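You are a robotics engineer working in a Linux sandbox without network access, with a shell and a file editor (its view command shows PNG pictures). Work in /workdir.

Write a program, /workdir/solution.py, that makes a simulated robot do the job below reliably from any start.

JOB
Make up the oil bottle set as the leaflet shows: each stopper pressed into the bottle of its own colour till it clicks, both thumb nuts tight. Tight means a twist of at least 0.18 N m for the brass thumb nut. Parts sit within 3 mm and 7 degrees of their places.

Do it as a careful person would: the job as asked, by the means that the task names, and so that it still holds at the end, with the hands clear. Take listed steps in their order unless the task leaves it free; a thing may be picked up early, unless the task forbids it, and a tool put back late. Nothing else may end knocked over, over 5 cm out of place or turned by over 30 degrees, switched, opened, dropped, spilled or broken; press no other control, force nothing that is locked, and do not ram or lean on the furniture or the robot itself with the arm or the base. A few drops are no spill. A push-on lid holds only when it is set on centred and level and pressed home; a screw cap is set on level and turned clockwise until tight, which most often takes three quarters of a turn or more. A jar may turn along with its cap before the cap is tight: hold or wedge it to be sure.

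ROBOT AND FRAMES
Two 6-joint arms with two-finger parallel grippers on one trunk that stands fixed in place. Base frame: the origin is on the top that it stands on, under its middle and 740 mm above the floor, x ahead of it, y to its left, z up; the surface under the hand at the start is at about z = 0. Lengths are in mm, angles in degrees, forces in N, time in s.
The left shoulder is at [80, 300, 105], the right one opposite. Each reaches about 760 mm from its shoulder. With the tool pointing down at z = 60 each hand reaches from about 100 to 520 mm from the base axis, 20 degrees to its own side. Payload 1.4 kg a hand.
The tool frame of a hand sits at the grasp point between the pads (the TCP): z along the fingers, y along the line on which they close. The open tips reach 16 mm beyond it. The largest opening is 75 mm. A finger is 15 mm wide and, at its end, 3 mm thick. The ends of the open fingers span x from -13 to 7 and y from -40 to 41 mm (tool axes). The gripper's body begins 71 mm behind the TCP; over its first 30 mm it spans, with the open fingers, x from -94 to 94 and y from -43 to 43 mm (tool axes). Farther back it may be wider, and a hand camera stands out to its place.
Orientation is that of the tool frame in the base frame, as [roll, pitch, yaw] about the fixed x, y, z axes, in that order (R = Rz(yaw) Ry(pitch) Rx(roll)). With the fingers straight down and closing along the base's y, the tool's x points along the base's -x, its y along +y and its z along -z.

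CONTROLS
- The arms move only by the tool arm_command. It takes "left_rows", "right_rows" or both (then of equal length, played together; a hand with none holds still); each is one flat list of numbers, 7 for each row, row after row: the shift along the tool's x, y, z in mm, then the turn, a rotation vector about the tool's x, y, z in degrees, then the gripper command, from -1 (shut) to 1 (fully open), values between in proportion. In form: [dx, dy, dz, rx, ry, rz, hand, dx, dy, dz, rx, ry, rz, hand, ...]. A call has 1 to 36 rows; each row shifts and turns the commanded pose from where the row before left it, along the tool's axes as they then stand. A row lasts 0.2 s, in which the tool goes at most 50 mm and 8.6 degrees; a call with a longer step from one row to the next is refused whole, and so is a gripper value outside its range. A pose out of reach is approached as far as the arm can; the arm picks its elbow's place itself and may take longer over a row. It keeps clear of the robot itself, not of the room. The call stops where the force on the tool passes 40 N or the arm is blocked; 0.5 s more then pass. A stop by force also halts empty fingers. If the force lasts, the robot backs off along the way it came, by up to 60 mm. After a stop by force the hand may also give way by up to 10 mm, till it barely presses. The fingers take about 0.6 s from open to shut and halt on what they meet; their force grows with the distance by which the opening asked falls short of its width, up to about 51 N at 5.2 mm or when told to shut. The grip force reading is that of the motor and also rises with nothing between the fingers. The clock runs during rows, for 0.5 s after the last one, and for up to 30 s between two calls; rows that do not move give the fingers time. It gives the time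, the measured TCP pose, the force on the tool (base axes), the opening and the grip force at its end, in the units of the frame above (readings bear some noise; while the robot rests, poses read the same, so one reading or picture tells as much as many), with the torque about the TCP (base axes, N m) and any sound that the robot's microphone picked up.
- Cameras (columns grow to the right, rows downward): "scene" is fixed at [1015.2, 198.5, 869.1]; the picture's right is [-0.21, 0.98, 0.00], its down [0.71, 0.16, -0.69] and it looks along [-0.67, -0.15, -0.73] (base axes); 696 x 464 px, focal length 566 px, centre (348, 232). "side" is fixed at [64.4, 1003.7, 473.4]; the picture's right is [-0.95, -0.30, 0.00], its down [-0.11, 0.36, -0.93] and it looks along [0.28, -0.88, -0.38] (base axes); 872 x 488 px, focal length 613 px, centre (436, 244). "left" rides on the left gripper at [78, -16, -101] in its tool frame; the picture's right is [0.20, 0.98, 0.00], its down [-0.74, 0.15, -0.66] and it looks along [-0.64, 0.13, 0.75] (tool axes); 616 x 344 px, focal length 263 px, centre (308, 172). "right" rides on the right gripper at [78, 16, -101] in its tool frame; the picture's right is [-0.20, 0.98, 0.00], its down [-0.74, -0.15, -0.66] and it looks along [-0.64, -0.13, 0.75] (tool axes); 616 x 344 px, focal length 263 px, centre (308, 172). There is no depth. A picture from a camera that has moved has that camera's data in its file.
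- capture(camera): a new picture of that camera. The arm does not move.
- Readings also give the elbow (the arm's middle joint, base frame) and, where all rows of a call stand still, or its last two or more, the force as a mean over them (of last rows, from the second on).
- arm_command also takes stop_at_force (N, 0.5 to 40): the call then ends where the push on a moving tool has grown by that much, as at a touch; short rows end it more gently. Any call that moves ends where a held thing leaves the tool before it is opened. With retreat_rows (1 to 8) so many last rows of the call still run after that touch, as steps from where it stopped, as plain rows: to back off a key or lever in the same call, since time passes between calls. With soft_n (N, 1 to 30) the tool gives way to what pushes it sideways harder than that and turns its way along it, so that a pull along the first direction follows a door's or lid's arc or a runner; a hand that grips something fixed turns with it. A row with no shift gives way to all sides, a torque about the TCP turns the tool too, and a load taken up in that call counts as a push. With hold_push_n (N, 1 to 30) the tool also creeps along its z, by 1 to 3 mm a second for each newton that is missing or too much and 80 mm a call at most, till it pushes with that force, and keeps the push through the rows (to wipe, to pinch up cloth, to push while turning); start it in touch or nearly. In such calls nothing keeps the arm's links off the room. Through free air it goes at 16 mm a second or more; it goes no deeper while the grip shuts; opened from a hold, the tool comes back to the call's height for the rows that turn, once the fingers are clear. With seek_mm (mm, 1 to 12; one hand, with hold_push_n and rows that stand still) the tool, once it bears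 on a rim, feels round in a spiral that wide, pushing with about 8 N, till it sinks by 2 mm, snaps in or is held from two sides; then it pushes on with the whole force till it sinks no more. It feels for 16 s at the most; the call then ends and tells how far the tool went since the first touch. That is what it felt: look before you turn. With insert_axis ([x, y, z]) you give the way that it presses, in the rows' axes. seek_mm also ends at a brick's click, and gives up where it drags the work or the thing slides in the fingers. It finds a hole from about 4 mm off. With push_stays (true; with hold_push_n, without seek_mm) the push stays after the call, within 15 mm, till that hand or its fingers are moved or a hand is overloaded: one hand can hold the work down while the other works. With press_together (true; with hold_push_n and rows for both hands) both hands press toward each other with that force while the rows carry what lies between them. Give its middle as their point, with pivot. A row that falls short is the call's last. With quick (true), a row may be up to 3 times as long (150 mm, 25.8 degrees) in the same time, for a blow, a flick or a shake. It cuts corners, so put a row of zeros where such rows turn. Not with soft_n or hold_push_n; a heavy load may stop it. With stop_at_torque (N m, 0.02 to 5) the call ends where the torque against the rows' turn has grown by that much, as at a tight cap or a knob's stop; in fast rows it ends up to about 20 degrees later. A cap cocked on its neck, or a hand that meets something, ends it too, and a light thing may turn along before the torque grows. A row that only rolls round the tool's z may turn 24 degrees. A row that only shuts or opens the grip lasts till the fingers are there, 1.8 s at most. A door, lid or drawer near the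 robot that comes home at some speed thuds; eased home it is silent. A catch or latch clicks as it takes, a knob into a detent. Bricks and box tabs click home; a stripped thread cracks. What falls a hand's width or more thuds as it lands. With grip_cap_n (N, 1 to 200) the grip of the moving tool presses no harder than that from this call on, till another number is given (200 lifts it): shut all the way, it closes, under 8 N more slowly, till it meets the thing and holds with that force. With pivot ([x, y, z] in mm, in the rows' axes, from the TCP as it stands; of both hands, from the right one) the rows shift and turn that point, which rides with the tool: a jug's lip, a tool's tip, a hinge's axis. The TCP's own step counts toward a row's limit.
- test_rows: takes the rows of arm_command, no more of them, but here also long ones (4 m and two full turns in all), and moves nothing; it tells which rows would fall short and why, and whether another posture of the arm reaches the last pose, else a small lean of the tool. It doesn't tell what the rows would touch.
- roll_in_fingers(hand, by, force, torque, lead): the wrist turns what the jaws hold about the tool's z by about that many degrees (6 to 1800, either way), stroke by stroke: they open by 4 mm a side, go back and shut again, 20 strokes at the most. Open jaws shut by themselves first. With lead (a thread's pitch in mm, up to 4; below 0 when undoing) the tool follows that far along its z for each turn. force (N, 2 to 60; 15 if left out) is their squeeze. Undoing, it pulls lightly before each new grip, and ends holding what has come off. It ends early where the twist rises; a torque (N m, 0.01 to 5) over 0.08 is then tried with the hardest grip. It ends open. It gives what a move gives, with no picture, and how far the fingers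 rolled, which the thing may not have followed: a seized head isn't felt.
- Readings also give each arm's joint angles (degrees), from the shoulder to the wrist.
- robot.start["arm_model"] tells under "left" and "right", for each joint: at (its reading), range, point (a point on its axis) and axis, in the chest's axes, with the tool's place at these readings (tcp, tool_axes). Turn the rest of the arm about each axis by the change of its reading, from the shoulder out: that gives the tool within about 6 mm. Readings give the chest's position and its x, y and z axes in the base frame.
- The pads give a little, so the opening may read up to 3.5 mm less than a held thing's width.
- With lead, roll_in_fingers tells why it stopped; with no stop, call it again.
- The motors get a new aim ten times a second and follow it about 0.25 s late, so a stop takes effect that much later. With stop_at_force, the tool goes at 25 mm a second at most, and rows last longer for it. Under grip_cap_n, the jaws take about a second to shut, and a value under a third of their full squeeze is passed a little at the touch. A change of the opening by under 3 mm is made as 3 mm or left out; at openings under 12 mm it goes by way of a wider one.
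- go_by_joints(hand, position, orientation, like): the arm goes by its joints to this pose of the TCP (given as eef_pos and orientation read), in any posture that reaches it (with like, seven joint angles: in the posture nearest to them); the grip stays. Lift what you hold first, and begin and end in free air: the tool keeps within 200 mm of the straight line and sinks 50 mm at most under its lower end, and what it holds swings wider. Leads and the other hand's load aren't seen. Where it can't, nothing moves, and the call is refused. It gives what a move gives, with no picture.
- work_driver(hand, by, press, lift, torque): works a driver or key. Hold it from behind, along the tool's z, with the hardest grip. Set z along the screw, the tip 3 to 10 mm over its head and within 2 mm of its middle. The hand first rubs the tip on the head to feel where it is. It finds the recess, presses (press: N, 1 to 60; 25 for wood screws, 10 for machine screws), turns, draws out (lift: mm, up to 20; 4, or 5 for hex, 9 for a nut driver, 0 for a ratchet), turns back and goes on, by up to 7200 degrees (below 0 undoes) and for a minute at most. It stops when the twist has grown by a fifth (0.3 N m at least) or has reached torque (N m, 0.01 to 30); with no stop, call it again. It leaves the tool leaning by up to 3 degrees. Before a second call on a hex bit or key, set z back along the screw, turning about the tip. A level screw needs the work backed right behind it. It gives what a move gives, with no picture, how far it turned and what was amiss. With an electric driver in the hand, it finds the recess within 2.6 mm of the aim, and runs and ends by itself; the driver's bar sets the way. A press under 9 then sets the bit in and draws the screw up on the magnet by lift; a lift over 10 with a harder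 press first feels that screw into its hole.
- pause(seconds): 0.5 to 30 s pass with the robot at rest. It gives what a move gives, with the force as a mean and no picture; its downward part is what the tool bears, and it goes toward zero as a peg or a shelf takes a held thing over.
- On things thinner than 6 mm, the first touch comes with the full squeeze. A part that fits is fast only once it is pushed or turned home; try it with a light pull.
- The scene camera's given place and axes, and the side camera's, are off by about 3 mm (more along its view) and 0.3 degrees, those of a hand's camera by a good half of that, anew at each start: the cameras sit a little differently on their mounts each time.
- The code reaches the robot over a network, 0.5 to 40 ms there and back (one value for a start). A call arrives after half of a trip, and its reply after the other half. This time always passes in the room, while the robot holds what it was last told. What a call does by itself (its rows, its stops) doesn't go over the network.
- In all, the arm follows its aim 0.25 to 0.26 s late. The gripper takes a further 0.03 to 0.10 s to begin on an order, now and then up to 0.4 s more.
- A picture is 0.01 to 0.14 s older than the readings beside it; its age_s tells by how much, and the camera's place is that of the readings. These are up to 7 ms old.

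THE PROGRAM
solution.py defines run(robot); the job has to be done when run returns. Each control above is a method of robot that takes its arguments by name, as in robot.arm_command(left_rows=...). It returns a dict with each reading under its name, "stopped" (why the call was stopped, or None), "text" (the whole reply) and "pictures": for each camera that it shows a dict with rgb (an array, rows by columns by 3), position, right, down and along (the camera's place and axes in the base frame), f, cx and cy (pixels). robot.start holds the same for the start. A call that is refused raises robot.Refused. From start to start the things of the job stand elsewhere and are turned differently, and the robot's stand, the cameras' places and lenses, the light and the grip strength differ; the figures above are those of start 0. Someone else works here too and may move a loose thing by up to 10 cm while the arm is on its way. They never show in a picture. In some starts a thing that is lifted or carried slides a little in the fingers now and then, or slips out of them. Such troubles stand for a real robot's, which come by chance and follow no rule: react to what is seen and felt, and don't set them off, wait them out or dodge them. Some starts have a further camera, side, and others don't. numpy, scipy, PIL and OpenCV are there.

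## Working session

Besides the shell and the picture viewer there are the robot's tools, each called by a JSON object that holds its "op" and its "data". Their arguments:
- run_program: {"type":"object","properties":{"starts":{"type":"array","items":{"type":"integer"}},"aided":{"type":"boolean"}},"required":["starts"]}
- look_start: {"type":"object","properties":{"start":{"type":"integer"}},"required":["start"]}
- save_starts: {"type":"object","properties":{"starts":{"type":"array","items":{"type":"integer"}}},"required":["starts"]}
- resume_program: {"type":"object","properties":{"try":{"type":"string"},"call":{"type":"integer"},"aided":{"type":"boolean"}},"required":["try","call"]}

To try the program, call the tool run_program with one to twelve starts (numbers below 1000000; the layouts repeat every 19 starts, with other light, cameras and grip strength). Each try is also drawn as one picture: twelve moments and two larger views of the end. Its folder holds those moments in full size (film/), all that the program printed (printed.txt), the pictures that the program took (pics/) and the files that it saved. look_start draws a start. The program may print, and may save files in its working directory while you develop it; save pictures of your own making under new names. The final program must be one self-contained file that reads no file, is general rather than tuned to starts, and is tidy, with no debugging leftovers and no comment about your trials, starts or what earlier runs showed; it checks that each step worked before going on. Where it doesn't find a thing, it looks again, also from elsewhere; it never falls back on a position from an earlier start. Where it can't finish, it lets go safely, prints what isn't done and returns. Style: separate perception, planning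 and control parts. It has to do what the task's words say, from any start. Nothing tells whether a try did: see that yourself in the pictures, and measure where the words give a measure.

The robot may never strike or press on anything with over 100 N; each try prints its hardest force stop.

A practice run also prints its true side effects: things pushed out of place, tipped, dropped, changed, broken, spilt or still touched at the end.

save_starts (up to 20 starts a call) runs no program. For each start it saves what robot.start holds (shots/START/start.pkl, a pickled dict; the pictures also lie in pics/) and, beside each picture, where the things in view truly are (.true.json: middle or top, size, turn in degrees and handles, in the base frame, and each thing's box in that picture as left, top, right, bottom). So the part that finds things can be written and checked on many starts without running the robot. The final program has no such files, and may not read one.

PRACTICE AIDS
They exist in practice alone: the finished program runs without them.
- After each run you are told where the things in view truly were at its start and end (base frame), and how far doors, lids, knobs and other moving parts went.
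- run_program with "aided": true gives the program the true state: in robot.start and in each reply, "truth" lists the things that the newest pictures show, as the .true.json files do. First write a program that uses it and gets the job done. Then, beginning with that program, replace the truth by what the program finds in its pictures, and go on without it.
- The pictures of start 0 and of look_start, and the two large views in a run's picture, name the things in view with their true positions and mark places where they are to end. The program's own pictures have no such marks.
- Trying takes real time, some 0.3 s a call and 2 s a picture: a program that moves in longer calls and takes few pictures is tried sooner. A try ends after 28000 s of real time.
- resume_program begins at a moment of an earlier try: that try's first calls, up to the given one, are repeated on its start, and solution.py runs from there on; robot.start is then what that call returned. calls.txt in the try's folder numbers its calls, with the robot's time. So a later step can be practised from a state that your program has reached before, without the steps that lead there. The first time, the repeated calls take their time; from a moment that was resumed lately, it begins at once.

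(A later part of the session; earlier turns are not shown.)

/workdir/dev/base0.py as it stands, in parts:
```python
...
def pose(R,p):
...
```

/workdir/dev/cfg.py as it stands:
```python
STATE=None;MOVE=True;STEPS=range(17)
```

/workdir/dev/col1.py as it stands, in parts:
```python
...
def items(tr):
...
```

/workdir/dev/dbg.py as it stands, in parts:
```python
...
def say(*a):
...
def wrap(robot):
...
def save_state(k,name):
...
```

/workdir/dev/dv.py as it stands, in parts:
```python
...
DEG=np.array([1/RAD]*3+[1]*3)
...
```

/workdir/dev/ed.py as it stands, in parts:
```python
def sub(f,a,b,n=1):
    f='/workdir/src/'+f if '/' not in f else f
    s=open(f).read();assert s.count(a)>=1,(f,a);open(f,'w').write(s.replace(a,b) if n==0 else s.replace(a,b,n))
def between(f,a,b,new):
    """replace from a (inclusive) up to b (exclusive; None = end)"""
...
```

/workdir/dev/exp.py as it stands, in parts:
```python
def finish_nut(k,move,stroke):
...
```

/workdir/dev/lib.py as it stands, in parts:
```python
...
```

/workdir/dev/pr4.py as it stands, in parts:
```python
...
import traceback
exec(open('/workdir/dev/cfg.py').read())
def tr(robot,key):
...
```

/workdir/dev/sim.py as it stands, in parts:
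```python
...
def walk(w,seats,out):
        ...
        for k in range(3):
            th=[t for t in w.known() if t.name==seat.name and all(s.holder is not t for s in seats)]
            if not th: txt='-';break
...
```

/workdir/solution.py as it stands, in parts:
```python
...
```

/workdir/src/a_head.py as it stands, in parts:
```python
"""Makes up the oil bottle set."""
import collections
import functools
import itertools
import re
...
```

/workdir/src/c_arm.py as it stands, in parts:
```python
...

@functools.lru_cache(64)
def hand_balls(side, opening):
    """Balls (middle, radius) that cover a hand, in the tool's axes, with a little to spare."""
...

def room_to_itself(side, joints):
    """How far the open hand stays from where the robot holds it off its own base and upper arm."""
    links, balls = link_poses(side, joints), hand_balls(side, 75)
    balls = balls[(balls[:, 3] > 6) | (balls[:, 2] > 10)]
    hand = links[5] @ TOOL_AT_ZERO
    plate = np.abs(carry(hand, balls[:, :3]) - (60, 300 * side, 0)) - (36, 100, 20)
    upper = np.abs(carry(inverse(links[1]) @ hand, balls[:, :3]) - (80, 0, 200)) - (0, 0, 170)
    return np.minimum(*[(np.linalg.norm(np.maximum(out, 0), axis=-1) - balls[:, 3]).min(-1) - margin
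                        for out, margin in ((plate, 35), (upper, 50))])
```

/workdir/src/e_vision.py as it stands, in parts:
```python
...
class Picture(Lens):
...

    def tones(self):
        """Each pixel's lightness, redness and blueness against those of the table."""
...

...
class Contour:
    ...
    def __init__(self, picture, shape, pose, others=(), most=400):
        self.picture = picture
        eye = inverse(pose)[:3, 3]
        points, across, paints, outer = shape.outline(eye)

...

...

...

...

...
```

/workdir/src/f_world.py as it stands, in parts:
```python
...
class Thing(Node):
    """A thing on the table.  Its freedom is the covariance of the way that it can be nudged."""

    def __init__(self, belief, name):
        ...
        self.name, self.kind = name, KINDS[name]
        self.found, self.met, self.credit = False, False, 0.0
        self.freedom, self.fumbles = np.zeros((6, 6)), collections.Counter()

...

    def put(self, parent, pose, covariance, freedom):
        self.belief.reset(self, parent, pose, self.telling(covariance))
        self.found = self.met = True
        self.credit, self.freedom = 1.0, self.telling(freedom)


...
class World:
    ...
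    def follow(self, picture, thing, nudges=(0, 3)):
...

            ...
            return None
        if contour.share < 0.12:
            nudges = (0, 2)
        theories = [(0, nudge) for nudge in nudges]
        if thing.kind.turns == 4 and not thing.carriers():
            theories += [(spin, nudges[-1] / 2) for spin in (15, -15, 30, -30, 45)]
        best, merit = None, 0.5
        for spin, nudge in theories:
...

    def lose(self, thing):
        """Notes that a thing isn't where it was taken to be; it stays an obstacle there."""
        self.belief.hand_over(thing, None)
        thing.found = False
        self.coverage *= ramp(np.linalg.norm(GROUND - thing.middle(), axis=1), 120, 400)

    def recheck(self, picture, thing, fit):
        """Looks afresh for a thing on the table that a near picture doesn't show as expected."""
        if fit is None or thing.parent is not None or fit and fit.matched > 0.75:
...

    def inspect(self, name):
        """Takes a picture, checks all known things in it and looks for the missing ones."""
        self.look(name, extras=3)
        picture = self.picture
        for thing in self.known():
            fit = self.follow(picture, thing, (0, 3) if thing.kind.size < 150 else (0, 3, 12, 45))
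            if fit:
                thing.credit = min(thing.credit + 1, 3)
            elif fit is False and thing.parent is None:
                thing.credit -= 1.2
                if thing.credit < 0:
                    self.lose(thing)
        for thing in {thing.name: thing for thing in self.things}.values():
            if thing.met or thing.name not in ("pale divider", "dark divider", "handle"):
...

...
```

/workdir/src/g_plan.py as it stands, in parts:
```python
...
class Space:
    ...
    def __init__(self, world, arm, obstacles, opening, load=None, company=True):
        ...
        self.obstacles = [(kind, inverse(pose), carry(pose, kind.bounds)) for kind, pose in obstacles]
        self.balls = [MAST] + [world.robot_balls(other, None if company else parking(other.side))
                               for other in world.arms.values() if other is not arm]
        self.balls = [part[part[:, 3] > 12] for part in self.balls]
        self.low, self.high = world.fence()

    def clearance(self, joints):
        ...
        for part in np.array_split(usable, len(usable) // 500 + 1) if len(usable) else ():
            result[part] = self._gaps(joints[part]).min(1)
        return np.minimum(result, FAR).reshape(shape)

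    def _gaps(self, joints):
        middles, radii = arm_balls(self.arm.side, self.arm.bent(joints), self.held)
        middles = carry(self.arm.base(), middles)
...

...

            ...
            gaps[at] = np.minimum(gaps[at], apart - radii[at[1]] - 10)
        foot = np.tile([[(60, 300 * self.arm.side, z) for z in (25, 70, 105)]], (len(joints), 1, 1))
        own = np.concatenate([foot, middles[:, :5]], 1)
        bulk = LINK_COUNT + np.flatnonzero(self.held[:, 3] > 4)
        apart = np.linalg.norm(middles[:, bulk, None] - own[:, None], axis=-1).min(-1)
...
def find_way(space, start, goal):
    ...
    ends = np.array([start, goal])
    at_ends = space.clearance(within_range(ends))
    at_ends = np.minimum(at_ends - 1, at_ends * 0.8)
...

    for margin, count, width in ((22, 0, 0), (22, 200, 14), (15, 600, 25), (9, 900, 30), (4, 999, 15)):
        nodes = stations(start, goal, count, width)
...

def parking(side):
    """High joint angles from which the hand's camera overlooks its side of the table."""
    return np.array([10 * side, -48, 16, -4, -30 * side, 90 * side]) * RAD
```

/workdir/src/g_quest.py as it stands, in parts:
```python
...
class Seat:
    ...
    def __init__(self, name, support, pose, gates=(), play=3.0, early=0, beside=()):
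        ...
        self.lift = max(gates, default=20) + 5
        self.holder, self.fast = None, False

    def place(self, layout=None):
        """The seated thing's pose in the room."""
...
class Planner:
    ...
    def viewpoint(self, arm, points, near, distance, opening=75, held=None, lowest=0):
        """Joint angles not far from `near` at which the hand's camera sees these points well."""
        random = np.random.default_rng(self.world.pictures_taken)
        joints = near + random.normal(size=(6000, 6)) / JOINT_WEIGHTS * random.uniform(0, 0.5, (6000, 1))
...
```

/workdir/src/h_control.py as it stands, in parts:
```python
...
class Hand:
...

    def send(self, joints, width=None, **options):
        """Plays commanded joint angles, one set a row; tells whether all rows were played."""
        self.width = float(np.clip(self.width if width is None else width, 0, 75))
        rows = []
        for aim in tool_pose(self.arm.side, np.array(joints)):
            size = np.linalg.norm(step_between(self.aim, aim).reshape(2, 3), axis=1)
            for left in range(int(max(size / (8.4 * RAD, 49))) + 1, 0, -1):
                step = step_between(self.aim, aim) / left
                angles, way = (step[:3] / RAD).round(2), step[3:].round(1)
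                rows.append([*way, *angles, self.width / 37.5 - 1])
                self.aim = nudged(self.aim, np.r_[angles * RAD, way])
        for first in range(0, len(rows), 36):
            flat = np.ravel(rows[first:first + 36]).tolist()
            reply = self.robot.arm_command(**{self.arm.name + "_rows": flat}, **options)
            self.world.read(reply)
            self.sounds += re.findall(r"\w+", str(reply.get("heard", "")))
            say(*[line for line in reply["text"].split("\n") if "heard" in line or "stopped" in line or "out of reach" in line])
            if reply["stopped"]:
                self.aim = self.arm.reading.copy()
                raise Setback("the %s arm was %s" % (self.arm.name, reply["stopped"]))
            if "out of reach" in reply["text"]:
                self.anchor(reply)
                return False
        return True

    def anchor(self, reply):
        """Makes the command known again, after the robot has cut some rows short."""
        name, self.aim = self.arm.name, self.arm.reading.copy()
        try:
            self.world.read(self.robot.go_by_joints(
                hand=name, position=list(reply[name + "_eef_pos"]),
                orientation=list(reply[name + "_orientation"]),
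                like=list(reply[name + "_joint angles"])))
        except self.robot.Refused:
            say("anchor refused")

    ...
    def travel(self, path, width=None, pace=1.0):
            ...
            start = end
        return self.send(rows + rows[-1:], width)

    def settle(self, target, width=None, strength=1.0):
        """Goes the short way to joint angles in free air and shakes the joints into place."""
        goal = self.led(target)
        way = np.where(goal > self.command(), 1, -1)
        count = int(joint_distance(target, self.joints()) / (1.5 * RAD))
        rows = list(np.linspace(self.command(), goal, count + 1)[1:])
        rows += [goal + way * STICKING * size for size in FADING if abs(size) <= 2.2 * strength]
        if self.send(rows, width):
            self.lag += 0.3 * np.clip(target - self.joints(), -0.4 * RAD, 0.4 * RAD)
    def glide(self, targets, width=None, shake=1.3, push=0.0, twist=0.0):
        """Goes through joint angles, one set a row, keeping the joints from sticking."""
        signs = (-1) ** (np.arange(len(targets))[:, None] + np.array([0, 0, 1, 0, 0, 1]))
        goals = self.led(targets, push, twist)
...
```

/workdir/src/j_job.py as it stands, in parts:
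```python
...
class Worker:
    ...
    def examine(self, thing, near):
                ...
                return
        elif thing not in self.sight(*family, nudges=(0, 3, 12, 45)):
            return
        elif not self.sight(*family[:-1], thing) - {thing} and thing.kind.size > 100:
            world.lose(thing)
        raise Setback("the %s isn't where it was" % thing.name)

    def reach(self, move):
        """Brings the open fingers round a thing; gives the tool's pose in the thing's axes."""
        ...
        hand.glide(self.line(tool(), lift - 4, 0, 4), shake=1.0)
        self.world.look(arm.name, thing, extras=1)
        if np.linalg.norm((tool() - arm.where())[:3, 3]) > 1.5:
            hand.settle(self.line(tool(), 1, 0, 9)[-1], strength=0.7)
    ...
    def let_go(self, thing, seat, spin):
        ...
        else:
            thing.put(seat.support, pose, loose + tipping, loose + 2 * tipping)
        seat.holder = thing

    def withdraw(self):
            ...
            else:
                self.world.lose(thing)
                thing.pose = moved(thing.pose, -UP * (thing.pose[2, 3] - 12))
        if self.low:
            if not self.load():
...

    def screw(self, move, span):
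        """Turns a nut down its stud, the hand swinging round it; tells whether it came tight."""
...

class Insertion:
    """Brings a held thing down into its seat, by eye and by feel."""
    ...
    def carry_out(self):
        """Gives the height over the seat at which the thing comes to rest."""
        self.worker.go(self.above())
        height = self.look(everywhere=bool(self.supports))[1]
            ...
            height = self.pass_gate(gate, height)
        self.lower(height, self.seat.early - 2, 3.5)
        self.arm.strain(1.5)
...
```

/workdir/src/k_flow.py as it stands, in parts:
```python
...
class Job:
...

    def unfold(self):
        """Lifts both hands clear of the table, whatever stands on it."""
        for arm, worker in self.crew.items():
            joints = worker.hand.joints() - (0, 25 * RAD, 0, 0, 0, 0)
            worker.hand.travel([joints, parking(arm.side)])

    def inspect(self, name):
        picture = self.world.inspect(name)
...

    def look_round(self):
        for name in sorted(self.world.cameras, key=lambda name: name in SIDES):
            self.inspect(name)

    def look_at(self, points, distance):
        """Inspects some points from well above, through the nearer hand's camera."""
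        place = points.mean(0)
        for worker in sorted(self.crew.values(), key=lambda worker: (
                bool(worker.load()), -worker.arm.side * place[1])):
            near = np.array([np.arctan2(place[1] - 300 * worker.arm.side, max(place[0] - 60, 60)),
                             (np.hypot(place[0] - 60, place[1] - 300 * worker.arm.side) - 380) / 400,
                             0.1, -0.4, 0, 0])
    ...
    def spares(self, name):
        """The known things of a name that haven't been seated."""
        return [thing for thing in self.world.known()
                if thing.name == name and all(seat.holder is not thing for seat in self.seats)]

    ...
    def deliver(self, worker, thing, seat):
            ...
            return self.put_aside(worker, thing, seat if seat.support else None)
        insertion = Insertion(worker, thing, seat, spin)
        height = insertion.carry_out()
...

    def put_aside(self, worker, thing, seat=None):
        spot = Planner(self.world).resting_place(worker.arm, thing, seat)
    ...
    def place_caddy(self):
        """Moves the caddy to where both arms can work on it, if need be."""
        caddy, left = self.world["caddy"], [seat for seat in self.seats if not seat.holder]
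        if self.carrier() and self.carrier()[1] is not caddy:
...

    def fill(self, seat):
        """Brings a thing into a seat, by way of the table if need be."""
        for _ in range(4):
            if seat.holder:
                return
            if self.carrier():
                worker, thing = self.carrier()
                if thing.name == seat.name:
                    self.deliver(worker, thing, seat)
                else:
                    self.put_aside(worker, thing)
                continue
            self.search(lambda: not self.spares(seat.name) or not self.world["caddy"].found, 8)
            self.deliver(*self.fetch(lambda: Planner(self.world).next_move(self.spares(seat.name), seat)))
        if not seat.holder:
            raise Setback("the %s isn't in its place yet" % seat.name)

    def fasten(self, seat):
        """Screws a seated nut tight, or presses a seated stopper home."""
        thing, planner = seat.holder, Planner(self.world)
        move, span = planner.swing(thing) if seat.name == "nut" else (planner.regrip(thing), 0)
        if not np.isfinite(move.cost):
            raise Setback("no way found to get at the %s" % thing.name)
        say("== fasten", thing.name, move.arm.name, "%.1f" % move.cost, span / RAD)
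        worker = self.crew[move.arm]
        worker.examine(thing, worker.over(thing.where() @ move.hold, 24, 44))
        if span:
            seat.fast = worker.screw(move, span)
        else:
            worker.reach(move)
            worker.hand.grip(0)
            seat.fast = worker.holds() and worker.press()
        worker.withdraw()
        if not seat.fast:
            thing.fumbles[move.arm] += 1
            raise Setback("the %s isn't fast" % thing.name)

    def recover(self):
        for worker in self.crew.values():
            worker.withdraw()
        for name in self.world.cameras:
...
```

```bash
cd /workdir/dev; cat > e1.py <<'E'
from ed import *
# ---- planning: space and ways
between('g_plan.py','        self.balls = [MAST] + [world','        self.low, self.high','''        other = next(other for other in world.arms.values() if other is not arm)
        balls = np.vstack([foot_balls(other.side),
                           world.robot_balls(other, None if company else parking(other.side))])
        self.balls = [MAST, balls[(balls[:, 3] > 12) | (np.arange(len(balls)) % 3 == 0)] + (0, 0, 0, 18)]
''')
sub('g_plan.py','self._gaps(joints[part])','self.gaps(joints[part])')
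sub('g_plan.py','''    def _gaps(self, joints):
''','''    def gaps(self, joints):
        """The clearance of each ball of the arm, for each set of readings."""
''')
sub('g_plan.py','''        foot = np.tile([[(60, 300 * self.arm.side, z) for z in (25, 70, 105)]], (len(joints), 1, 1))
        own = np.concatenate([foot, middles[:, :5]], 1)
''','''        own = np.concatenate([np.tile(foot_balls(self.arm.side)[:, :3], (len(joints), 1, 1)),
                              middles[:, :5]], 1)
''')
between('g_plan.py','    at_ends = space.clearance(within','    for margin, count','''    at_ends = space.gaps(ends)
    at_ends = np.minimum(at_ends - 1, at_ends * 0.8)
    least_room = min(joint_room(ends).min(), 0) - 0.1 * RAD
    most_lean = max(space.most_lean, space.lean(ends).max() + 2 * RAD) if space.most_lean else 0

    def want(joints, margin):
        """How much room is lacking at each of these joint angles; near the ends less will do."""
        away = joint_distance(joints[:, None], ends)[..., None] / RAD
        lack = (np.minimum(margin, (at_ends + 0.6 * away).min(1)) - space.gaps(joints)).max(1)
        lack = np.maximum(lack, (least_room - joint_room(joints)) / RAD)
        return np.maximum(lack, (space.lean(joints) - most_lean) / RAD) if most_lean else lack

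''')
sub('g_plan.py','[10 * side, -48,','[10 * side, -46,')
sub('c_arm.py','''@functools.lru_cache(64)
def hand_balls''','''def foot_balls(side):
    return chain_of_balls((60, 300 * side, 25), (60, 300 * side, 105), 3, 52)


@functools.lru_cache(64)
def hand_balls''')
# ---- perception
sub('f_world.py','''        if contour.share < 0.12:
            nudges = (0, 2)
''','''        if contour.share < 0.12:
            nudges = (0, 2)
        if thing.parent is not None:
            leeway = 0 if picture.is_far_from(thing) else thing.leeway
            nudges = sorted({min(nudge, leeway) for nudge in nudges})
''')
sub('f_world.py','''    def put(self, parent, pose, covariance, freedom):
        self.belief.reset(self, parent, pose, self.telling(covariance))
        self.found = self.met = True
        self.credit, self.freedom = 1.0, self.telling(freedom)
''','''    def put(self, parent, pose, covariance, freedom, leeway=10):
        self.belief.reset(self, parent, pose, self.telling(covariance))
        self.found = self.met = True
        self.credit, self.freedom, self.leeway = 1.0, self.telling(freedom), leeway
''')
sub('f_world.py','''        self.found, self.met, self.credit = False, False, 0.0
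''','''        self.found, self.met, self.credit, self.leeway = False, False, 0.0, 0
''')
sub('f_world.py','''    """A thing on the table.  Its freedom is the covariance of the way that it can be nudged."""''','''    """A thing on the table.  Its freedom is the covariance of the way that it can be nudged,
    its leeway how many times that a seat or the fingers allow."""''')
sub('f_world.py','''        self.picture = picture
        return [self.follow(picture, thing, nudges) for thing in focus]
''','''        self.picture, fits = picture, {}
        for thing in focus:
            base = fits.get((thing.carriers() or [None])[0], True)
            trusted = base or base is None and not picture.is_far_from(thing)
            fits[thing] = self.follow(picture, thing, nudges) if trusted else None
        return list(fits.values())
''')
sub('e_vision.py','''    def tones(self):''','''    def is_far_from(self, thing):
        """Whether a pixel covers more than about a millimetre of a thing."""
        return np.linalg.norm(thing.middle() - self.camera.where()[:3, 3]) > 1.1 * self.focal

    def tones(self):''')
between('f_world.py','        self.look(name, extras=3)','        for thing in {thing.name','''        self.look(name, extras=3)
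        picture, fits = self.picture, {}
        for thing in self.known():
            if all(fits.get(carrier) for carrier in thing.carriers()[:1]):
                fits[thing] = self.follow(picture, thing, (0, 3, 12, 45)[:4 if thing.kind.size > 150 else 2])
                if thing.parent is None:
                    self.judge(thing, fits[thing])
''')
sub('f_world.py','''    def recheck(self''','''    def judge(self, thing, fit):
        """Keeps count of how often a thing was seen and missed, and gives it up if need be."""
        if fit is not None:
            thing.credit = min(thing.credit + 1, 3) if fit else thing.credit - 1.2
        if thing.credit < 0:
            self.lose(thing)

    def recheck(self''')
between('f_world.py','    def lose(self, thing):','        self.coverage *=','''    def lose(self, thing):
        """Notes that a thing isn't where it was taken to be; it stays an obstacle on the table."""
        fallen = thing.parent is not None
        self.belief.hand_over(thing, None)
        thing.found = False
        if fallen:
            thing.pose = moved(thing.pose, -UP * carry(thing.pose, thing.kind.bounds)[:, 2].min())
''')
# ---- hand
between('h_control.py','    def send(self','    def anchor(','''    def send(self, joints, width=None, **options):
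        """Plays commanded joint angles, one set a row; tells whether all rows were played."""
        if not np.isfinite(joints).all():
            raise Setback("that is out of the %s arm's reach" % self.arm.name)
        self.width = float(np.clip(self.width if width is None else width, 0, 75))
        rows, aims = [], [self.aim]
        for aim in tool_pose(self.arm.side, np.array(joints)):
            size = np.linalg.norm(step_between(aims[-1], aim).reshape(2, 3), axis=1)
            for left in range(int(max(size / (8.4 * RAD, 49))) + 1, 0, -1):
                step = step_between(aims[-1], aim) / left
                angles, way = (step[:3] / RAD).round(2), step[3:].round(1)
                rows.append([*way, *angles, self.width / 37.5 - 1])
                aims.append(nudged(aims[-1], np.r_[angles * RAD, way]))
        for first in range(0, len(rows), 36):
            flat = np.ravel(rows[first:first + 36]).tolist()
            reply = self.robot.arm_command(**{self.arm.name + "_rows": flat}, **options)
            self.world.read(reply)
            self.aim = aims[min(first + 36, len(rows))]
            self.sounds += re.findall(r"\\w+", str(reply.get("heard", "")))
            say(*[line for line in reply["text"].split("\\n") if "heard" in line or "stopped" in line or "out of reach" in line])
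            if reply["stopped"]:
                self.anchor(reply)
                raise Setback("the %s arm was %s" % (self.arm.name, reply["stopped"]))
            if "out of reach" in reply["text"]:
                self.anchor(reply)
                return False
        return True

''')
sub('h_control.py','''            say("anchor refused")''','''            self.aim = self.arm.reading.copy()''')
sub('h_control.py','''        name, self.aim = self.arm.name, self.arm.reading.copy()
        try:
            self.world.read(self.robot.go_by_joints(
                hand=name, position=list(reply[name + "_eef_pos"]),
                orientation=list(reply[name + "_orientation"]),
                like=list(reply[name + "_joint angles"])))
        except self.robot.Refused:
            self.aim = self.arm.reading.copy()''','''        name, self.aim = self.arm.name, self.arm.reading.copy()
        with contextlib.suppress(self.robot.Refused):
            self.world.read(self.robot.go_by_joints(
                hand=name, position=list(reply[name + "_eef_pos"]),
                orientation=list(reply[name + "_orientation"]),
                like=list(reply[name + "_joint angles"])))''')
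sub('a_head.py','import collections\n','import collections\nimport contextlib\n')
sub('h_control.py','''        return self.send(rows + rows[-1:], width)
''','''        self.send(rows + rows[-1:], width)
        if joint_distance(self.joints(), path[-1]) > 3 * RAD:
            raise Setback("the %s arm was held up on its way" % self.arm.name)

    def check_near(self, target):
        """Fine moves aren't planned round obstacles, so they have to be short."""
        step = step_between(self.arm.reading, tool_pose(self.arm.side, np.nan_to_num(target)))
        if np.linalg.norm(step[3:]) + 100 * np.linalg.norm(step[:3]) > 75:
            raise Setback("the %s hand is too far from its work" % self.arm.name)
''')
sub('h_control.py','''        goal = self.led(target)
        way''','''        self.check_near(target)
        goal = self.led(target)
        way''')
sub('h_control.py','''        signs = (-1) **''','''        self.check_near(targets[0])
        signs = (-1) **''')
# ---- seats
sub('g_quest.py','''        self.holder, self.fast = None, False

''','''        self.holder, self.fast, self.turned = None, False, 0.0

    def is_filled(self):
        return bool(self.holder and self.holder.found and self.holder.parent is self.support)

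    def is_done(self):
        return self.is_filled() and (self.fast or not self.name.endswith(("stopper", "nut")))

''')
# ---- worker
between('j_job.py','        elif thing not in self.sight(*family, nudges','    def reach(','''        elif thing not in self.sight(*family, nudges=(0, 3, 12, 45)):
            return
        elif len(family) > 1:
            world.judge(thing, world.look(self.arm.name, *family)[-1])
        raise Setback("the %s isn't where it was" % thing.name)

''')
sub('j_job.py','thing.put(seat.support, pose, loose + tipping, loose + 2 * tipping)\n        seat.holder = thing','thing.put(seat.support, pose, loose + tipping, loose + 2 * tipping, 1.5)\n        seat.holder, seat.turned = thing, 0.0')
sub('j_job.py','''                self.world.lose(thing)
                thing.pose = moved(thing.pose, -UP * (thing.pose[2, 3] - 12))
''','''                self.world.lose(thing)
''')
between('j_job.py','    def screw(self','class Insertion','''
class Screwing:
    """Turns a nut clockwise on its stud, the hand swinging round it stroke by stroke."""

    PITCH, TRAVEL, TWIST = 1.0, 6.8, 0.42

    def __init__(self, worker, seat, move, span):
        self.worker, self.arm, self.hand = worker, worker.arm, worker.hand
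        self.seat, self.move, self.span, self.nut = seat, move, span, move.thing

    def joints(self, start, end):
        angles = np.linspace(start, end, int(abs(end - start) / (7.5 * RAD)) + 2)[1:]
        return within_range(self.arm.joints_to(self.nut.where() @ turn(2, -angles) @ self.move.hold))

    def grip(self, force):
        self.hand.grip(0, force)
        if not self.worker.holds():
            raise Setback("the nut isn't in the fingers")

    def run_down(self):
        """One stroke with a light grip, which slips once the nut is down."""
        self.grip(12)
        self.hand.glide(self.joints(0, self.span), shake=0.4, push=1.5)
        return self.span

    def tighten(self):
        """One stroke with a hard grip and a limited twist.  Gives the angle turned, or None
        when the nut has borne well over the twist that is asked for."""
        self.grip(200)
        angle = borne = 0.0
        start = self.arm.where()
        for _ in range(int(self.span / (2 * RAD))):
            self.hand.glide(self.joints(angle, angle), shake=0.4, push=1.5, twist=self.TWIST)
            angle, twist = -yaw_of(self.arm.where() @ inverse(start)), self.arm.torque[2]
            borne = borne + max(twist - 0.2, 0) if twist > 0.1 else 0.0
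            say("   twist %.0f T %.2f" % (angle / RAD, twist), self.arm.force, self.arm.opening)
            if borne > 0.27:
                return None
            if angle > self.span - 4 * RAD:
                break
        return angle

    def swing_back(self, angle):
        world, nut, move = self.worker.world, self.nut, self.move
        self.hand.glide(self.joints(angle, angle), shake=0.4)
        self.hand.grip(move.width + 2 * move.spare)
        self.seat.turned += angle / (2 * np.pi)
        left = nut.pose[2, 3] - self.seat.pose[2, 3] + self.TRAVEL
        nut.pose = nut.pose @ shift(z=-np.clip(left, 0, self.PITCH * angle / (2 * np.pi)))
        world.belief.loosen(nut, spread(0, (0, 0, 0.3)))
        self.hand.glide(self.joints(angle, 0), shake=0.8)
        if nut in self.worker.sight(world["caddy"], world["handle"], nut, nudges=(0, 3)):
            raise Setback("the nut isn't where it was")
        say("  stroke %.1f" % self.seat.turned, nut.pose[:3, 3], world["handle"].pose[:3, 3])
        if np.linalg.norm((nut.where() @ move.hold - self.arm.where())[:3, 3]) > 1.5:
            self.hand.settle(self.joints(0, 0)[0], strength=0.7)

    def carry_out(self):
        """Tells whether the nut came tight."""
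        self.worker.reach(self.move)
        while self.seat.turned < self.TRAVEL / self.PITCH:
            self.swing_back(self.run_down())
        for _ in range(int(4 * np.pi / self.span) + 1):
            angle = self.tighten()
            if angle is None:
                return True
            self.swing_back(angle)
        return False


''')
between('j_job.py','        self.lower(height, self.seat.early - 2, 3.5)',None,'''        rests = self.seat.support and not self.seat.early
        self.lower(height, self.seat.early - (4.5 if rests else 2), 3.5)
        self.arm.strain(1.5)
        height = self.look()[1] - self.seat.early
        say("  down %.1f" % height)
        if height > 7 or rests and height < -3:
            raise Setback("the %s doesn't come to rest in its place" % self.thing.name)
''')
sub('j_job.py','''        """Gives the height over the seat at which the thing comes to rest."""
''','')
sub('j_job.py','''        self.world.look(arm.name, thing, extras=1)
        if np.linalg''','''        self.world.look(arm.name, thing, extras=1)
        if np.linalg''')
# ---- flow
sub('k_flow.py','''        for worker in sorted(self.crew.values(), key=lambda worker: (
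                bool(worker.load()), -worker.arm.side * place[1])):
''','''        workers = self.carrier()[:1] if self.carrier() else self.crew.values()
        for worker in sorted(workers, key=lambda worker: -worker.arm.side * place[1]):
''')
sub('k_flow.py','''        return [thing for thing in self.world.known()
                if thing.name == name and all(seat.holder is not thing for seat in self.seats)]''','''        seated = [seat.holder for seat in self.seats if seat.is_filled()]
        return [thing for thing in self.world.known() if thing.name == name and thing not in seated]''')
between('k_flow.py','        insertion = Insertion(worker, thing, seat, spin)','    def put_aside','''        Insertion(worker, thing, seat, spin).carry_out()
        seat.fast, lift = False, grasps_of(thing.name).lift
        try:
            seat.fast = bool(seat.support) and "stopper" in thing.name and worker.press()
        finally:
            worker.let_go(thing, seat, spin)
        worker.rise(lift, lift + 20)
        fit = self.world.look(worker.arm.name, *thing.carriers(), thing, extras=0)[-1]
        say("released", thing.name, fit and round(fit.matched, 2), step_between(seat.pose @ spin, thing.pose) * DEG)
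        if seat.support is None:
            self.world.recheck(self.world.picture, thing, fit)
        elif fit is False:
            self.confirm(worker, thing)

    def confirm(self, worker, thing):
        """Looks from other sides for a thing that didn't show in its seat."""
        for _ in range(3):
            with contextlib.suppress(Setback):
                return worker.examine(thing, worker.hand.joints())
            if not thing.found:
                raise Setback("the %s isn't in its place" % thing.name)

''')
sub('k_flow.py','if not seat.holder]','if not seat.is_filled()]')
between('k_flow.py','    def fill(self, seat):',None,'''    def fill(self, seat):
        """Brings a thing into a seat, by way of the table if need be."""
        for _ in range(4):
            self.search(lambda: not self.world["caddy"].found
                        or not (seat.is_filled() or self.spares(seat.name)), 10)
            if seat.is_filled():
                return
            if not self.world["caddy"].found or not self.spares(seat.name):
                raise Setback("the caddy or the %s can't be found" % seat.name)
            if not self.carrier():
                self.deliver(*self.fetch(
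                    lambda: Planner(self.world).next_move(self.spares(seat.name), seat)))
            elif self.carrier()[1].name == seat.name:
                self.deliver(*self.carrier(), seat)
            else:
                self.put_aside(*self.carrier())
        if not seat.is_filled():
            raise Setback("the %s isn't in its place yet" % seat.name)

    def fasten(self, seat):
        """Screws a seated nut tight, or presses a seated stopper home."""
        thing, planner = seat.holder, Planner(self.world)
        move, span = planner.swing(thing) if seat.name == "nut" else (planner.regrip(thing), 0)
        if not np.isfinite(move.cost):
            raise Setback("no way found to get at the %s" % thing.name)
        say("== fasten", thing.name, move.arm.name, "%.1f" % move.cost, span / RAD)
        worker = self.crew[move.arm]
        worker.examine(thing, worker.over(thing.where() @ move.hold, 24, 44))
        if span:
            seat.fast = Screwing(worker, seat, move, span).carry_out()
        else:
            worker.reach(move)
            worker.hand.grip(0)
            seat.fast = worker.holds() and worker.press()
        worker.withdraw()
        if not seat.fast:
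            thing.fumbles[move.arm] += 1
            raise Setback("the %s isn't fast" % thing.name)

    def complete(self, seat):
        self.fill(seat)
        if not seat.is_done():
            self.fasten(seat)

    def review(self):
        """Parks the hands and looks over the finished set once more."""
        world, caddy = self.world, self.world["caddy"]
        self.look_at(caddy.points(), 300)
        self.clear_away()
        self.look_round()
        if not caddy.found:
            raise Setback("the caddy isn't where it was")

    def clear_away(self):
        """Lifts the hands off their work and parks those that are empty."""
        for worker in self.crew.values():
            worker.withdraw()
        for name in self.world.cameras:
            if name not in SIDES:
                self.inspect(name)
        for worker in self.crew.values():
            if not worker.load():
                worker.park()

    def attempt(self, step, *arguments):
        """Does a step, again after a setback; tells whether it worked."""
        for tries in range(7):
            try:
                if tries:
                    self.clear_away()
                    self.look_round()
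                step(*arguments)
                return True
            except (Setback, self.world.robot.Refused) as setback:
                print("Setback:", setback)
                say("SETBACK", setback)
        return False

    def open_seats(self):
        return [seat for seat in self.seats if not seat.is_done()]

    def perform(self):
        self.unfold()
        if not self.attempt(self.survey):
            return
        self.attempt(self.place_caddy)
        for _ in range(2 * len(self.seats)):
            if not self.open_seats() or not self.attempt(self.complete, self.open_seats()[0]):
                break
        self.attempt(self.review)

    def leave(self):
        """Puts down what a hand still holds, and parks the hands."""
        if self.carrier():
            self.put_aside(*self.carrier())
        self.clear_away()


def run(robot):
    job = Job(robot)
    job.perform()
    job.attempt(job.leave)
    for seat in job.open_seats():
        print("Not done: the %s %s." % (seat.name, "isn't fast" if seat.is_filled() else "isn't in place"))
    if not job.open_seats():
        print("The set is made up.")
''')
E
python e1.py; cat > pj.py <<'E'
from dbg import *
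exec(open('/workdir/dev/cfg.py').read())
exec(open('/workdir/dev/exp.py').read())
_complete=Job.complete
def complete(job,seat):
    i=job.seats.index(seat)
    if S.get('last')!=i: save_state(job,str(i));S['last']=i
    _complete(job,seat)
Job.complete=complete
_survey=Job.survey
def survey(job):
    S['w']=job.world;S['job']=job;_survey(job);save_state(job,'s')
    if not MOVE: job.place_caddy=lambda:None
Job.survey=survey
if STEPS is not None: Job.open_seats=lambda job:[job.seats[i] for i in STEPS if not job.seats[i].is_done()]
def run(robot):
    robot=wrap(robot);lib.run(robot)
    for c in robot.start['pictures']: robot.capture(camera=c)
    say('END')
E
echo "" > exp.py; echo "MOVE=True;STEPS=None" > cfg.py; printf "import sys; sys.path.insert(0,'/workdir/dev')\nfrom pj import run\n" > ../solution.py
sed -i 's/all(s.holder is not t for s in seats)/all(s.holder is not t for s in seats)/' sim.py
python -c "
from dv import *
print(joint_room(parking(1))/RAD, tool_pose(1,parking(1))[:3,3])"
(python sim.py "range(0,19,2)" > /tmp/s0.txt 2>&1 &  python sim.py "range(1,19,2)" > /tmp/s1.txt 2>&1; wait); sort -n /tmp/s0.txt /tmp/s1.txt
```

```text
1.652179473631097 [201.08 201.75 300.33]
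 0 24+5s (290,-80|160) Cl1 L11 L2 R3 R2 R2 R4 R5 R6 L6 L6 L>L7 L10 L12 L10 L1 R4 L4
 1 27+10s (210,-20|90) Cr1 L8 L2 R2 R1 R1 R1 R5 R5 R7 R11 L6 R>R6 L9 L17 L1 L4 L3
 2 28+3s (210,-0|-50) Cl1 L10 L2 R2 R4 R2 R2 L5 L6 R6 R10 L8 L7 L10 L9 L1 L3 L4
 3 26+8s L9 L2 R1 L2 R1 L2 R5 L5 R5 R5 R9 L8 L>L6 L>R6 L1 L3 L>L4
 4 26+9s L8 L2 R4 L3 R4 R4 L6 R7 R7 L>R6 L10 L9 L>R6 L>R6 L1 L4 L4
 5 25+5s L8 L2 R2 L2 R3 R2 R7 L7 R5 R11 L10 L18 L7 L8 L1 L4 L4
 6 26+5s (230,80|-80) ~bot9 Cl1 L8 L2 R2 L2 R2 R5 R6 L5 L5 L5 L9 L7 L>L6 L13 L1 L4 L4
 7 12+7s R9 R2 R2 R5 R1 R2 R5 R8 R5 R8 R15 L7 - R6 R1 R4 R4
 8 25+5s (270,0|-80) Cl1 L8 L2 R2 R4 R2 R3 R6 R8 R5 - L11 L9 L10 L>R6 L1 L4 L4
 9 29+10s (270,20|90) Cl1 L8 L2 R2 L1 R4 R2 L6 R5 R8 R16 L>R6 L27 L13 L>R6 L1 R8 [inf/2]
10 25+3s L10 L2 R1 R5 R1 R2 R5 [inf/3] [inf/3] - L8 L8 R>R7 R9 L1 R3 [inf/2]
11 28+6s (290,-0|100) Cl1 L8 L2 R2 R3 R5 R2 R5 R5 R9 R6 L>L7 L9 L9 L11 L1 L4 L6
12 25+4s (210,20|140) ~bot9 ~col12 ~col12 Cr1 L9 L2 R2 R4 R4 R2 L6 R6 R8 R6 [inf/5] R9 L7 L9 L1 L4 L4
13 20+3s R11 R2 R2 R4 R3 R1 R6 R6 R5 R17 R7 L7 L10 R8 L2 R4 L>R4
14 20+7s L16 R2 R2 R4 R1 R1 R6 R7 R5 R19 [inf/5] L9 R9 L>L7 L1 L4 R4
15 18+8s R10 R3 R2 R2 R2 R2 R5 R6 R5 R6 L7 L>L7 L10 L>L7 [1/0] L5 [inf/2]
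16 29+7s (210,-20|-90) ~sto12 Cr1 L8 L2 L7 R5 R2 R2 R5 R7 R5 R18 [inf/5] L>R7 R13 L6 L1 L3 L4
17 21+12s R16 R3 R7 R2 R2 R2 R6 R5 R6 R24 L7 L15 R9 R>R6 R1 R7 L>R3
18 27+3s (290,-40|-20) Cr1 L9 L2 L2 L1 R3 R4 L7 R6 R6 R6 R12 L10 L7 L9 L1 L4 L4
```

```bash
cd /workdir/dev; cat > t6.py <<'E'
from sim import *
for i in (9,10,12,14,15,16):
    w=make(i);keep={t:t.where() for t in w.known()}
    for t in w.known():
        if t.name.split()[-1] in ('nut','collar','stopper'):
            P=Planner(w,{u:T for u,T in keep.items() if u is t or u.name in('rack','rest','block','leaflet')})
            c=[P.picks(a,t)[0].min() for a in P.arms]
            if min(c)>14: print(i,t.name,t.where()[:3,3].round(),t.where()[:3,2].round(1),np.round(c),[(u.name,round(u.kind.distance(carry(inverse(T),t.middle()[None]))[0])) for u,T in P.layout.items() if u is not t and u.kind.distance(carry(inverse(T),t.middle()[None]))[0]<120])
E
python t6.py
```

```text
9 nut [141. 380.   0.] [0. 0. 1.] [inf inf] [('rack', 81)]
10 collar [ 145. -285.    0.] [0. 0. 1.] [inf inf] []
10 collar [ 110. -410.    0.] [0. 0. 1.] [inf inf] []
10 nut [-36. 295.   0.] [0. 0. 1.] [inf inf] []
12 black stopper [139. 327.  14.] [ 0.3 -1.  -0. ] [inf inf] []
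14 black stopper [152. 267.  14.] [ 0.9 -0.4 -0.1] [inf inf] [('rack', 102)]
16 collar [ 113. -437.    0.] [0. 0. 1.] [inf 15.] []
16 black stopper [148. 354.  13.] [ 0.2 -1.  -0. ] [inf inf] []
```

```bash
cd /workdir/dev; cat > e2.py <<'E'
from ed import *
between('g_plan.py','def parking(side):',None,'''def parking(side):
    """Joint angles at which an arm is high out of the other one's way."""
    return np.array([20 * side, -25, -25, -10, 0, 0]) * RAD


def lookout(side):
    """Joint angles from which the hand's camera overlooks its side of the table."""
    return np.array([10 * side, -46, 16, -4, -30 * side, 90 * side]) * RAD
''')
between('g_plan.py','        balls = np.vstack([foot_balls(other.side),','        self.low, self.high','''        balls = world.robot_balls(other, None if company else parking(other.side))
        balls[LINK_COUNT:, 3] += 15
        self.balls = [MAST, np.vstack([foot_balls(other.side), balls[:LINK_COUNT], balls[LINK_COUNT::2]])]
''')
sub('c_arm.py','(60, 300 * side, 105), 3, 52)','(60, 300 * side, 105), 3, 42)')
between('c_arm.py','def room_to_itself',None,'''def room_to_itself(side, joints):
    """How far the open hand stays from where the robot holds it off the arms' bases and its own
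    upper arm."""
    links, balls = link_poses(side, joints), hand_balls(side, 75)
    balls = balls[(balls[:, 3] > 6) | (balls[:, 2] > 10)]
    hand = links[5] @ TOOL_AT_ZERO
    places = carry(hand, balls[:, :3])
    plate = np.abs(places - (60, 300 * side, 0)) - (36, 100, 20)
    other = np.abs(places - (60, -300 * side, 0)) - (0, 0, 105)
    upper = np.abs(carry(inverse(links[1]) @ hand, balls[:, :3]) - (80, 0, 200)) - (0, 0, 170)
    return np.min([(np.linalg.norm(np.maximum(out, 0), axis=-1) - balls[:, 3]).min(-1) - margin
                   for out, margin in ((plate, 35), (other, 60), (upper, 50))], 0)
''')
E
python e2.py; cat >> t6.py <<'E'
print(tool_pose(1,parking(1))[:3].round(1), joint_room(parking(1))/RAD)
E
sed -i 's/min(c)>14/min(c)>14 or np.hypot(t.where()[0,3]-60,abs(t.where()[1,3])-300)<130/' t6.py; python t6.py
```

```text
9 nut [ 83. 173.   0.] [0. 0. 1.] [inf  1.] []
9 nut [141. 380.   0.] [0. 0. 1.] [inf inf] [('rack', 81)]
10 collar [ 145. -285.    0.] [0. 0. 1.] [inf inf] []
10 collar [ 110. -410.    0.] [0. 0. 1.] [inf inf] []
10 nut [-36. 295.   0.] [0. 0. 1.] [inf inf] []
12 black stopper [139. 327.  14.] [ 0.3 -1.  -0. ] [inf inf] []
14 collar [ 145. -222.    0.] [0. 0. 1.] [3. 2.] []
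14 black stopper [152. 267.  14.] [ 0.9 -0.4 -0.1] [inf inf] [('rack', 102)]
16 collar [ 113. -437.    0.] [0. 0. 1.] [inf 15.] []
16 black stopper [148. 354.  13.] [ 0.2 -1.  -0. ] [inf inf] []
[[ -0.5  -0.3   0.8 253.6]
 [ -0.2   0.9   0.3 370.5]
 [ -0.9   0.   -0.5 412.3]] 7.455127549135945
```

```bash
cd /workdir/dev; cat > t7.py <<'E'
from sim import *
for i in (9,10,12,14,16):
    w=make(i);keep={t:t.where() for t in w.known()}
    for t in w.known():
        if t.name.split()[-1] in ('nut','collar','stopper') and np.hypot(t.where()[0,3]-60,abs(t.where()[1,3])-300)<125:
            P=Planner(w,{u:T for u,T in keep.items() if u is t or u.name in('rack','rest','block','leaflet')})
            if min(P.picks(a,t)[0].min() for a in P.arms)<14: continue
            G=grasps_of(t.name);print(i,t.name,t.where()[:3,3].round())
            for a in P.arms:
                sp=P.space(a,G.widths[0]+7,t);T=(t.where()@G.turns[None]@G.tools[:,None]).reshape(-1,4,4);T=T[(T[:,2,2]<-.15)&(abs(T[:,2,1])<.6)]
                q=a.joints_to(moved(T,np.array([0,24])[:,None,None]*UP));ok=joint_room(q).min(0)>.6*RAD
                if not ok.any(): print('  ',a.name,'no ik');continue
                g=np.minimum(sp.gaps(q[0][ok]),sp.gaps(q[1][ok]));b=g.min(1).argmax();o=np.argsort(g[b])[:3]
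                M,R=arm_balls(a.side,q[0][ok][b],sp.held)
                print('  ',a.name,ok.sum(),(q[0][ok][b]/RAD).round(),[(int(k),round(g[b,k]),M[k].round().tolist() if k<len(M) else 'self') for k in o],'best w/o self',g[:,:-1].min(1).max().round())
print(LINK_COUNT)
E
python t7.py
```

```text
9 nut [141. 380.   0.]
   left 253 [ 18.  -5.  51. -29.  10. -29.] [(131, -5, 'self'), (36, 8, [101.0, 372.0, 147.0]), (124, 10, [237.0, 330.0, 46.0])] best w/o self 14.0
   right no ik
10 collar [ 145. -285.    0.]
   left 29 [-73.  55. -35. -55. -41. -46.] [(36, -9, [225.0, -174.0, 30.0]), (131, -9, 'self'), (124, -9, [113.0, -265.0, 130.0])] best w/o self -9.0
   right 234 [-11.   6.  49. -26.   7. -13.] [(131, -16, 'self'), (36, 8, [140.0, -263.0, 148.0]), (130, 9, [259.0, -297.0, 24.0])] best w/o self 10.0
10 collar [ 110. -410.    0.]
   left no ik
   right 257 [-52.  13.  40. -24.  -7.  11.] [(131, -9, 'self'), (36, 6, [110.0, -388.0, 148.0]), (124, 9, [169.0, -509.0, 25.0])] best w/o self 10.0
10 nut [-36. 295.   0.]
   left 80 [-141.    2.   51.  -26.  -13.   24.] [(131, -22, 'self'), (124, 12, [-110.0, 210.0, 28.0]), (130, 12, [-53.0, 184.0, 27.0])] best w/o self 14.0
   right 23 [108.  58. -41. -53. -40. -44.] [(8, -55, [-36.0, 3.0, 286.0]), (7, -45, [-22.0, -41.0, 270.0]), (9, -25, [-48.0, 40.0, 274.0])] best w/o self -55.0
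12 black stopper [139. 327.  14.]
   left 160 [ 15.  22.  39. -17.   2.   2.] [(131, -26, 'self'), (124, -15, [251.0, 324.0, 1.0]), (130, -12, [234.0, 385.0, 4.0])] best w/o self 10.0
   right 34 [ 71.  56. -23. -92.  45.  -8.] [(131, -24, 'self'), (36, -24, [157.0, 187.0, 16.0]), (93, 4, [171.0, 310.0, 27.0])] best w/o self 1.0
14 black stopper [152. 267.  14.]
   left 122 [-45.   3.  47. -25.  22.  28.] [(131, -4, 'self'), (124, -1, [229.0, 178.0, 34.0]), (60, 6, [158.0, 252.0, -0.0])] best w/o self 15.0
   right 59 [ 76.  41. -10. -69.  27.  79.] [(124, -3, [119.0, 263.0, 131.0]), (36, 0, [262.0, 179.0, 60.0]), (61, 4, [158.0, 262.0, 12.0])] best w/o self -3.0
16 black stopper [148. 354.  13.]
   left 168 [ 17.  25.  36. -16.   7.  -4.] [(131, -16, 'self'), (124, -15, [259.0, 339.0, 1.0]), (130, -13, [249.0, 402.0, 3.0])] best w/o self 14.0
   right 30 [ 72.  64. -43. -76.  40.  -8.] [(36, -12, [158.0, 212.0, 29.0]), (131, 1, 'self'), (57, 4, [161.0, 356.0, 16.0])] best w/o self -2.0
18
```

```bash
cd /workdir/dev; cat > px3.py <<'E'
from px import *
def run(robot):
    robot=wrap(robot);job=Job(robot);w=job.world;S['w']=w;job.unfold()
    arm=w.arms['left'];k=job.crew[arm];hand=k.hand
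    q0=np.array([0,-20,20,-20,0,0])*RAD;hand.travel([q0],40)
    rng=np.random.default_rng(0);out=[];t0=time.time()
    while len(out)<900:
        r,a=rng.uniform(70,135),rng.uniform(-180,180)*RAD
        T=shift(60+r*np.cos(a),300+r*np.sin(a),rng.uniform(8,16))@turn(2,rng.uniform(0,7))@POINTING_DOWN@turn(0,rng.normal()*12*RAD)@turn(1,rng.uniform(-45,35)*RAD)@shift(1,0,-8)
        up=T[:3,3]-(60,300,0);up=unit(up*(1,1,0))*.6+UP*.8
        Q=joints_for(1,moved(T,np.r_[np.linspace(100,40,5),np.linspace(36,0,19)][:,None]*up))
        if joint_room(Q).min()<.5*RAD: continue
        M,R=arm_balls(1,Q[-1],hand_balls(1,40))
        if (M[:,2]-R+10*(R<3)).min()<-3 or room_to_itself(1,Q[-1])<-25 or room_to_itself(1,Q[0])<10: continue
        Q=np.vstack([np.linspace(hand.command(),Q[0],13)[1:-1],Q])
        res=[]
        for wd in (40/37.5-1,1)[:1+(len(out)<150)]:
            try: res.append(robot.test_rows(left_rows=rows_to(hand.aim,tool_pose(1,Q),wd))['text'])
            except robot.Refused as e: res.append(None)
        out.append((Q,res))
    hand.grip(75)
    again=[robot.test_rows(left_rows=rows_to(hand.aim,tool_pose(1,Q),1))['text'] if r[0] else None for Q,r in out[:150]]
    pickle.dump((out,again),open('probe.pkl','wb'));say('probe done',time.time()-t0)
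E
printf "import sys; sys.path.insert(0,'/workdir/dev')\nfrom px3 import run\n" > ../solution.py
python - <<'E'
import sys; sys.path.insert(0,'/workdir/dev')
from ed import *
between('k_flow.py','    def unfold(self):','    def inspect(self','''    def unfold(self):
        """Lifts both hands clear of the table, whatever stands on it."""
        for arm, worker in self.crew.items():
            joints = worker.hand.joints() - (0, 25 * RAD, 0, 0, 0, 0)
            worker.hand.travel([joints, parking(arm.side)])

''')
between('k_flow.py','    def look_round(self):','    def look_at(self','''    def look_round(self):
        """Inspects the table through the fixed cameras and those of the empty hands."""
        for name in self.world.cameras:
            if name not in SIDES:
                self.inspect(name)
        for arm, worker in self.crew.items():
            if not self.carrier():
                worker.go(lookout(arm.side), 75)
                self.inspect(arm.name)

''')
between('k_flow.py','    def clear_away(self):','    def attempt(self','''    def clear_away(self):
        """Lifts the hands off their work and parks those that are empty."""
        for worker in self.crew.values():
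            worker.withdraw()
        for name in self.world.cameras:
            if name not in SIDES:
                self.world.look(name, self.world["caddy"], nudges=(0, 3, 12, 45))
        for worker in self.crew.values():
            if not worker.load():
                worker.park()

''')
sub('k_flow.py','''            if name not in SIDES:
                self.world.look(name, self.world["caddy"]''','''            if name not in SIDES and self.world["caddy"].found:
                self.world.look(name, self.world["caddy"]''')
E
```

```text
(no output)
```

{"op": "run_program", "data": {"starts": [11]}}

```text
start 11: the program ran to its end; ended at 43 s after 1204 calls; force stops 0; side effects: none; picture: runs/032_start11/film.png
truly, at the start (base frame, mm): oak caddy middle [239.0, 10.0, 105.0], turned 80.0 degrees; pale divider middle [279.0, 232.0, 34.0], turned -76.0 degrees; dark divider middle [325.0, 244.0, 34.0], turned -76.0 degrees; oak handle middle [491.0, 310.0, 29.0], turned -85.0 degrees; green oil bottle middle [237.0, -351.0, 64.0], turned -1.0 degrees; cork drip collar middle [320.0, -333.0, 6.0], turned 170.0 degrees; black oil bottle middle [376.0, -156.0, 64.0], turned 148.0 degrees; cork drip collar middle [575.0, -209.0, 6.0], turned 136.0 degrees; white oil bottle middle [394.0, -250.0, 64.0], turned -87.0 degrees; cork drip collar middle [505.0, -426.0, 6.0], turned 26.0 degrees; blue oil bottle middle [577.0, -126.0, 64.0], turned 54.0 degrees; cork drip collar middle [286.0, -227.0, 6.0], turned 158.0 degrees; brass thumb nut middle [401.0, 487.0, 8.0], turned 8.0 degrees; brass thumb nut middle [175.0, 269.0, 8.0], turned -36.0 degrees; green stopper middle [191.0, 154.0, 13.0], turned 103.0 degrees; black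 stopper middle [452.0, 133.0, 14.0], turned 147.0 degrees
truly, at the end (base frame, mm): oak caddy middle [239.0, 10.0, 105.0], turned 80.0 degrees; pale divider middle [279.0, 232.0, 34.0], turned -76.0 degrees; dark divider middle [325.0, 244.0, 34.0], turned -76.0 degrees; oak handle middle [491.0, 310.0, 29.0], turned -85.0 degrees; green oil bottle middle [237.0, -351.0, 64.0], turned -1.0 degrees; cork drip collar middle [320.0, -333.0, 6.0], turned 170.0 degrees; black oil bottle middle [376.0, -156.0, 64.0], turned 148.0 degrees; cork drip collar middle [575.0, -209.0, 6.0], turned 136.0 degrees; white oil bottle middle [394.0, -250.0, 64.0], turned -87.0 degrees; cork drip collar middle [505.0, -426.0, 6.0], turned 26.0 degrees; blue oil bottle middle [577.0, -126.0, 64.0], turned 54.0 degrees; cork drip collar middle [286.0, -227.0, 6.0], turned 158.0 degrees; brass thumb nut middle [401.0, 487.0, 8.0], turned 8.0 degrees; brass thumb nut middle [175.0, 269.0, 8.0], turned -36.0 degrees; green stopper middle [191.0, 154.0, 13.0], turned 103.0 degrees; black stopper middle [452.0, 133.0, 14.0], turned 147.0 degrees
```

```bash
cd /workdir/dev; cat > pr6.py <<'E'
from dv import *
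import re,collections
out,again=pickle.load(open('/workdir/runs/032_start11/probe.pkl','rb'))
def first(t):
    m=re.search(r'row (\d+): ([^;)]*)',t or '');return (int(m[1])-1,m[2]) if m else (99,'')
print(collections.Counter(first(r[0])[1] for Q,r in out))
print('cmd open differs',sum(first(r[0])[0]!=first(r[1])[0] for Q,r in out[:150]),'actual open differs',sum(first(r[0])[0]!=first(a)[0] for (Q,r),a in zip(out,again)))
F=[];OK=[]
for Q,r in out:
    k,why=first(r[0])
    if r[0] is None or k<16: continue
    if k<99 and 'meet' in why: F.append((Q[k],Q[k-1],why))
    if k==99: OK.append(Q[-1])
pickle.dump((F,OK),open('/tmp/selfp.pkl','wb'))
print(len(F),len(OK),np.percentile(room_to_itself(1,np.array([f[0] for f in F])),[0,10,50,90,100]).round(),np.percentile(room_to_itself(1,np.array(OK)),[0,10,50,90,100]).round())
E
python pr6.py
```

```text
Counter({'': 770, "the arm would meet the robot's body": 130})
cmd open differs 0 actual open differs 16
42 770 [-23. -21. -15.  -8.  -3.] [-25. -23. -15.   2.  29.]
```

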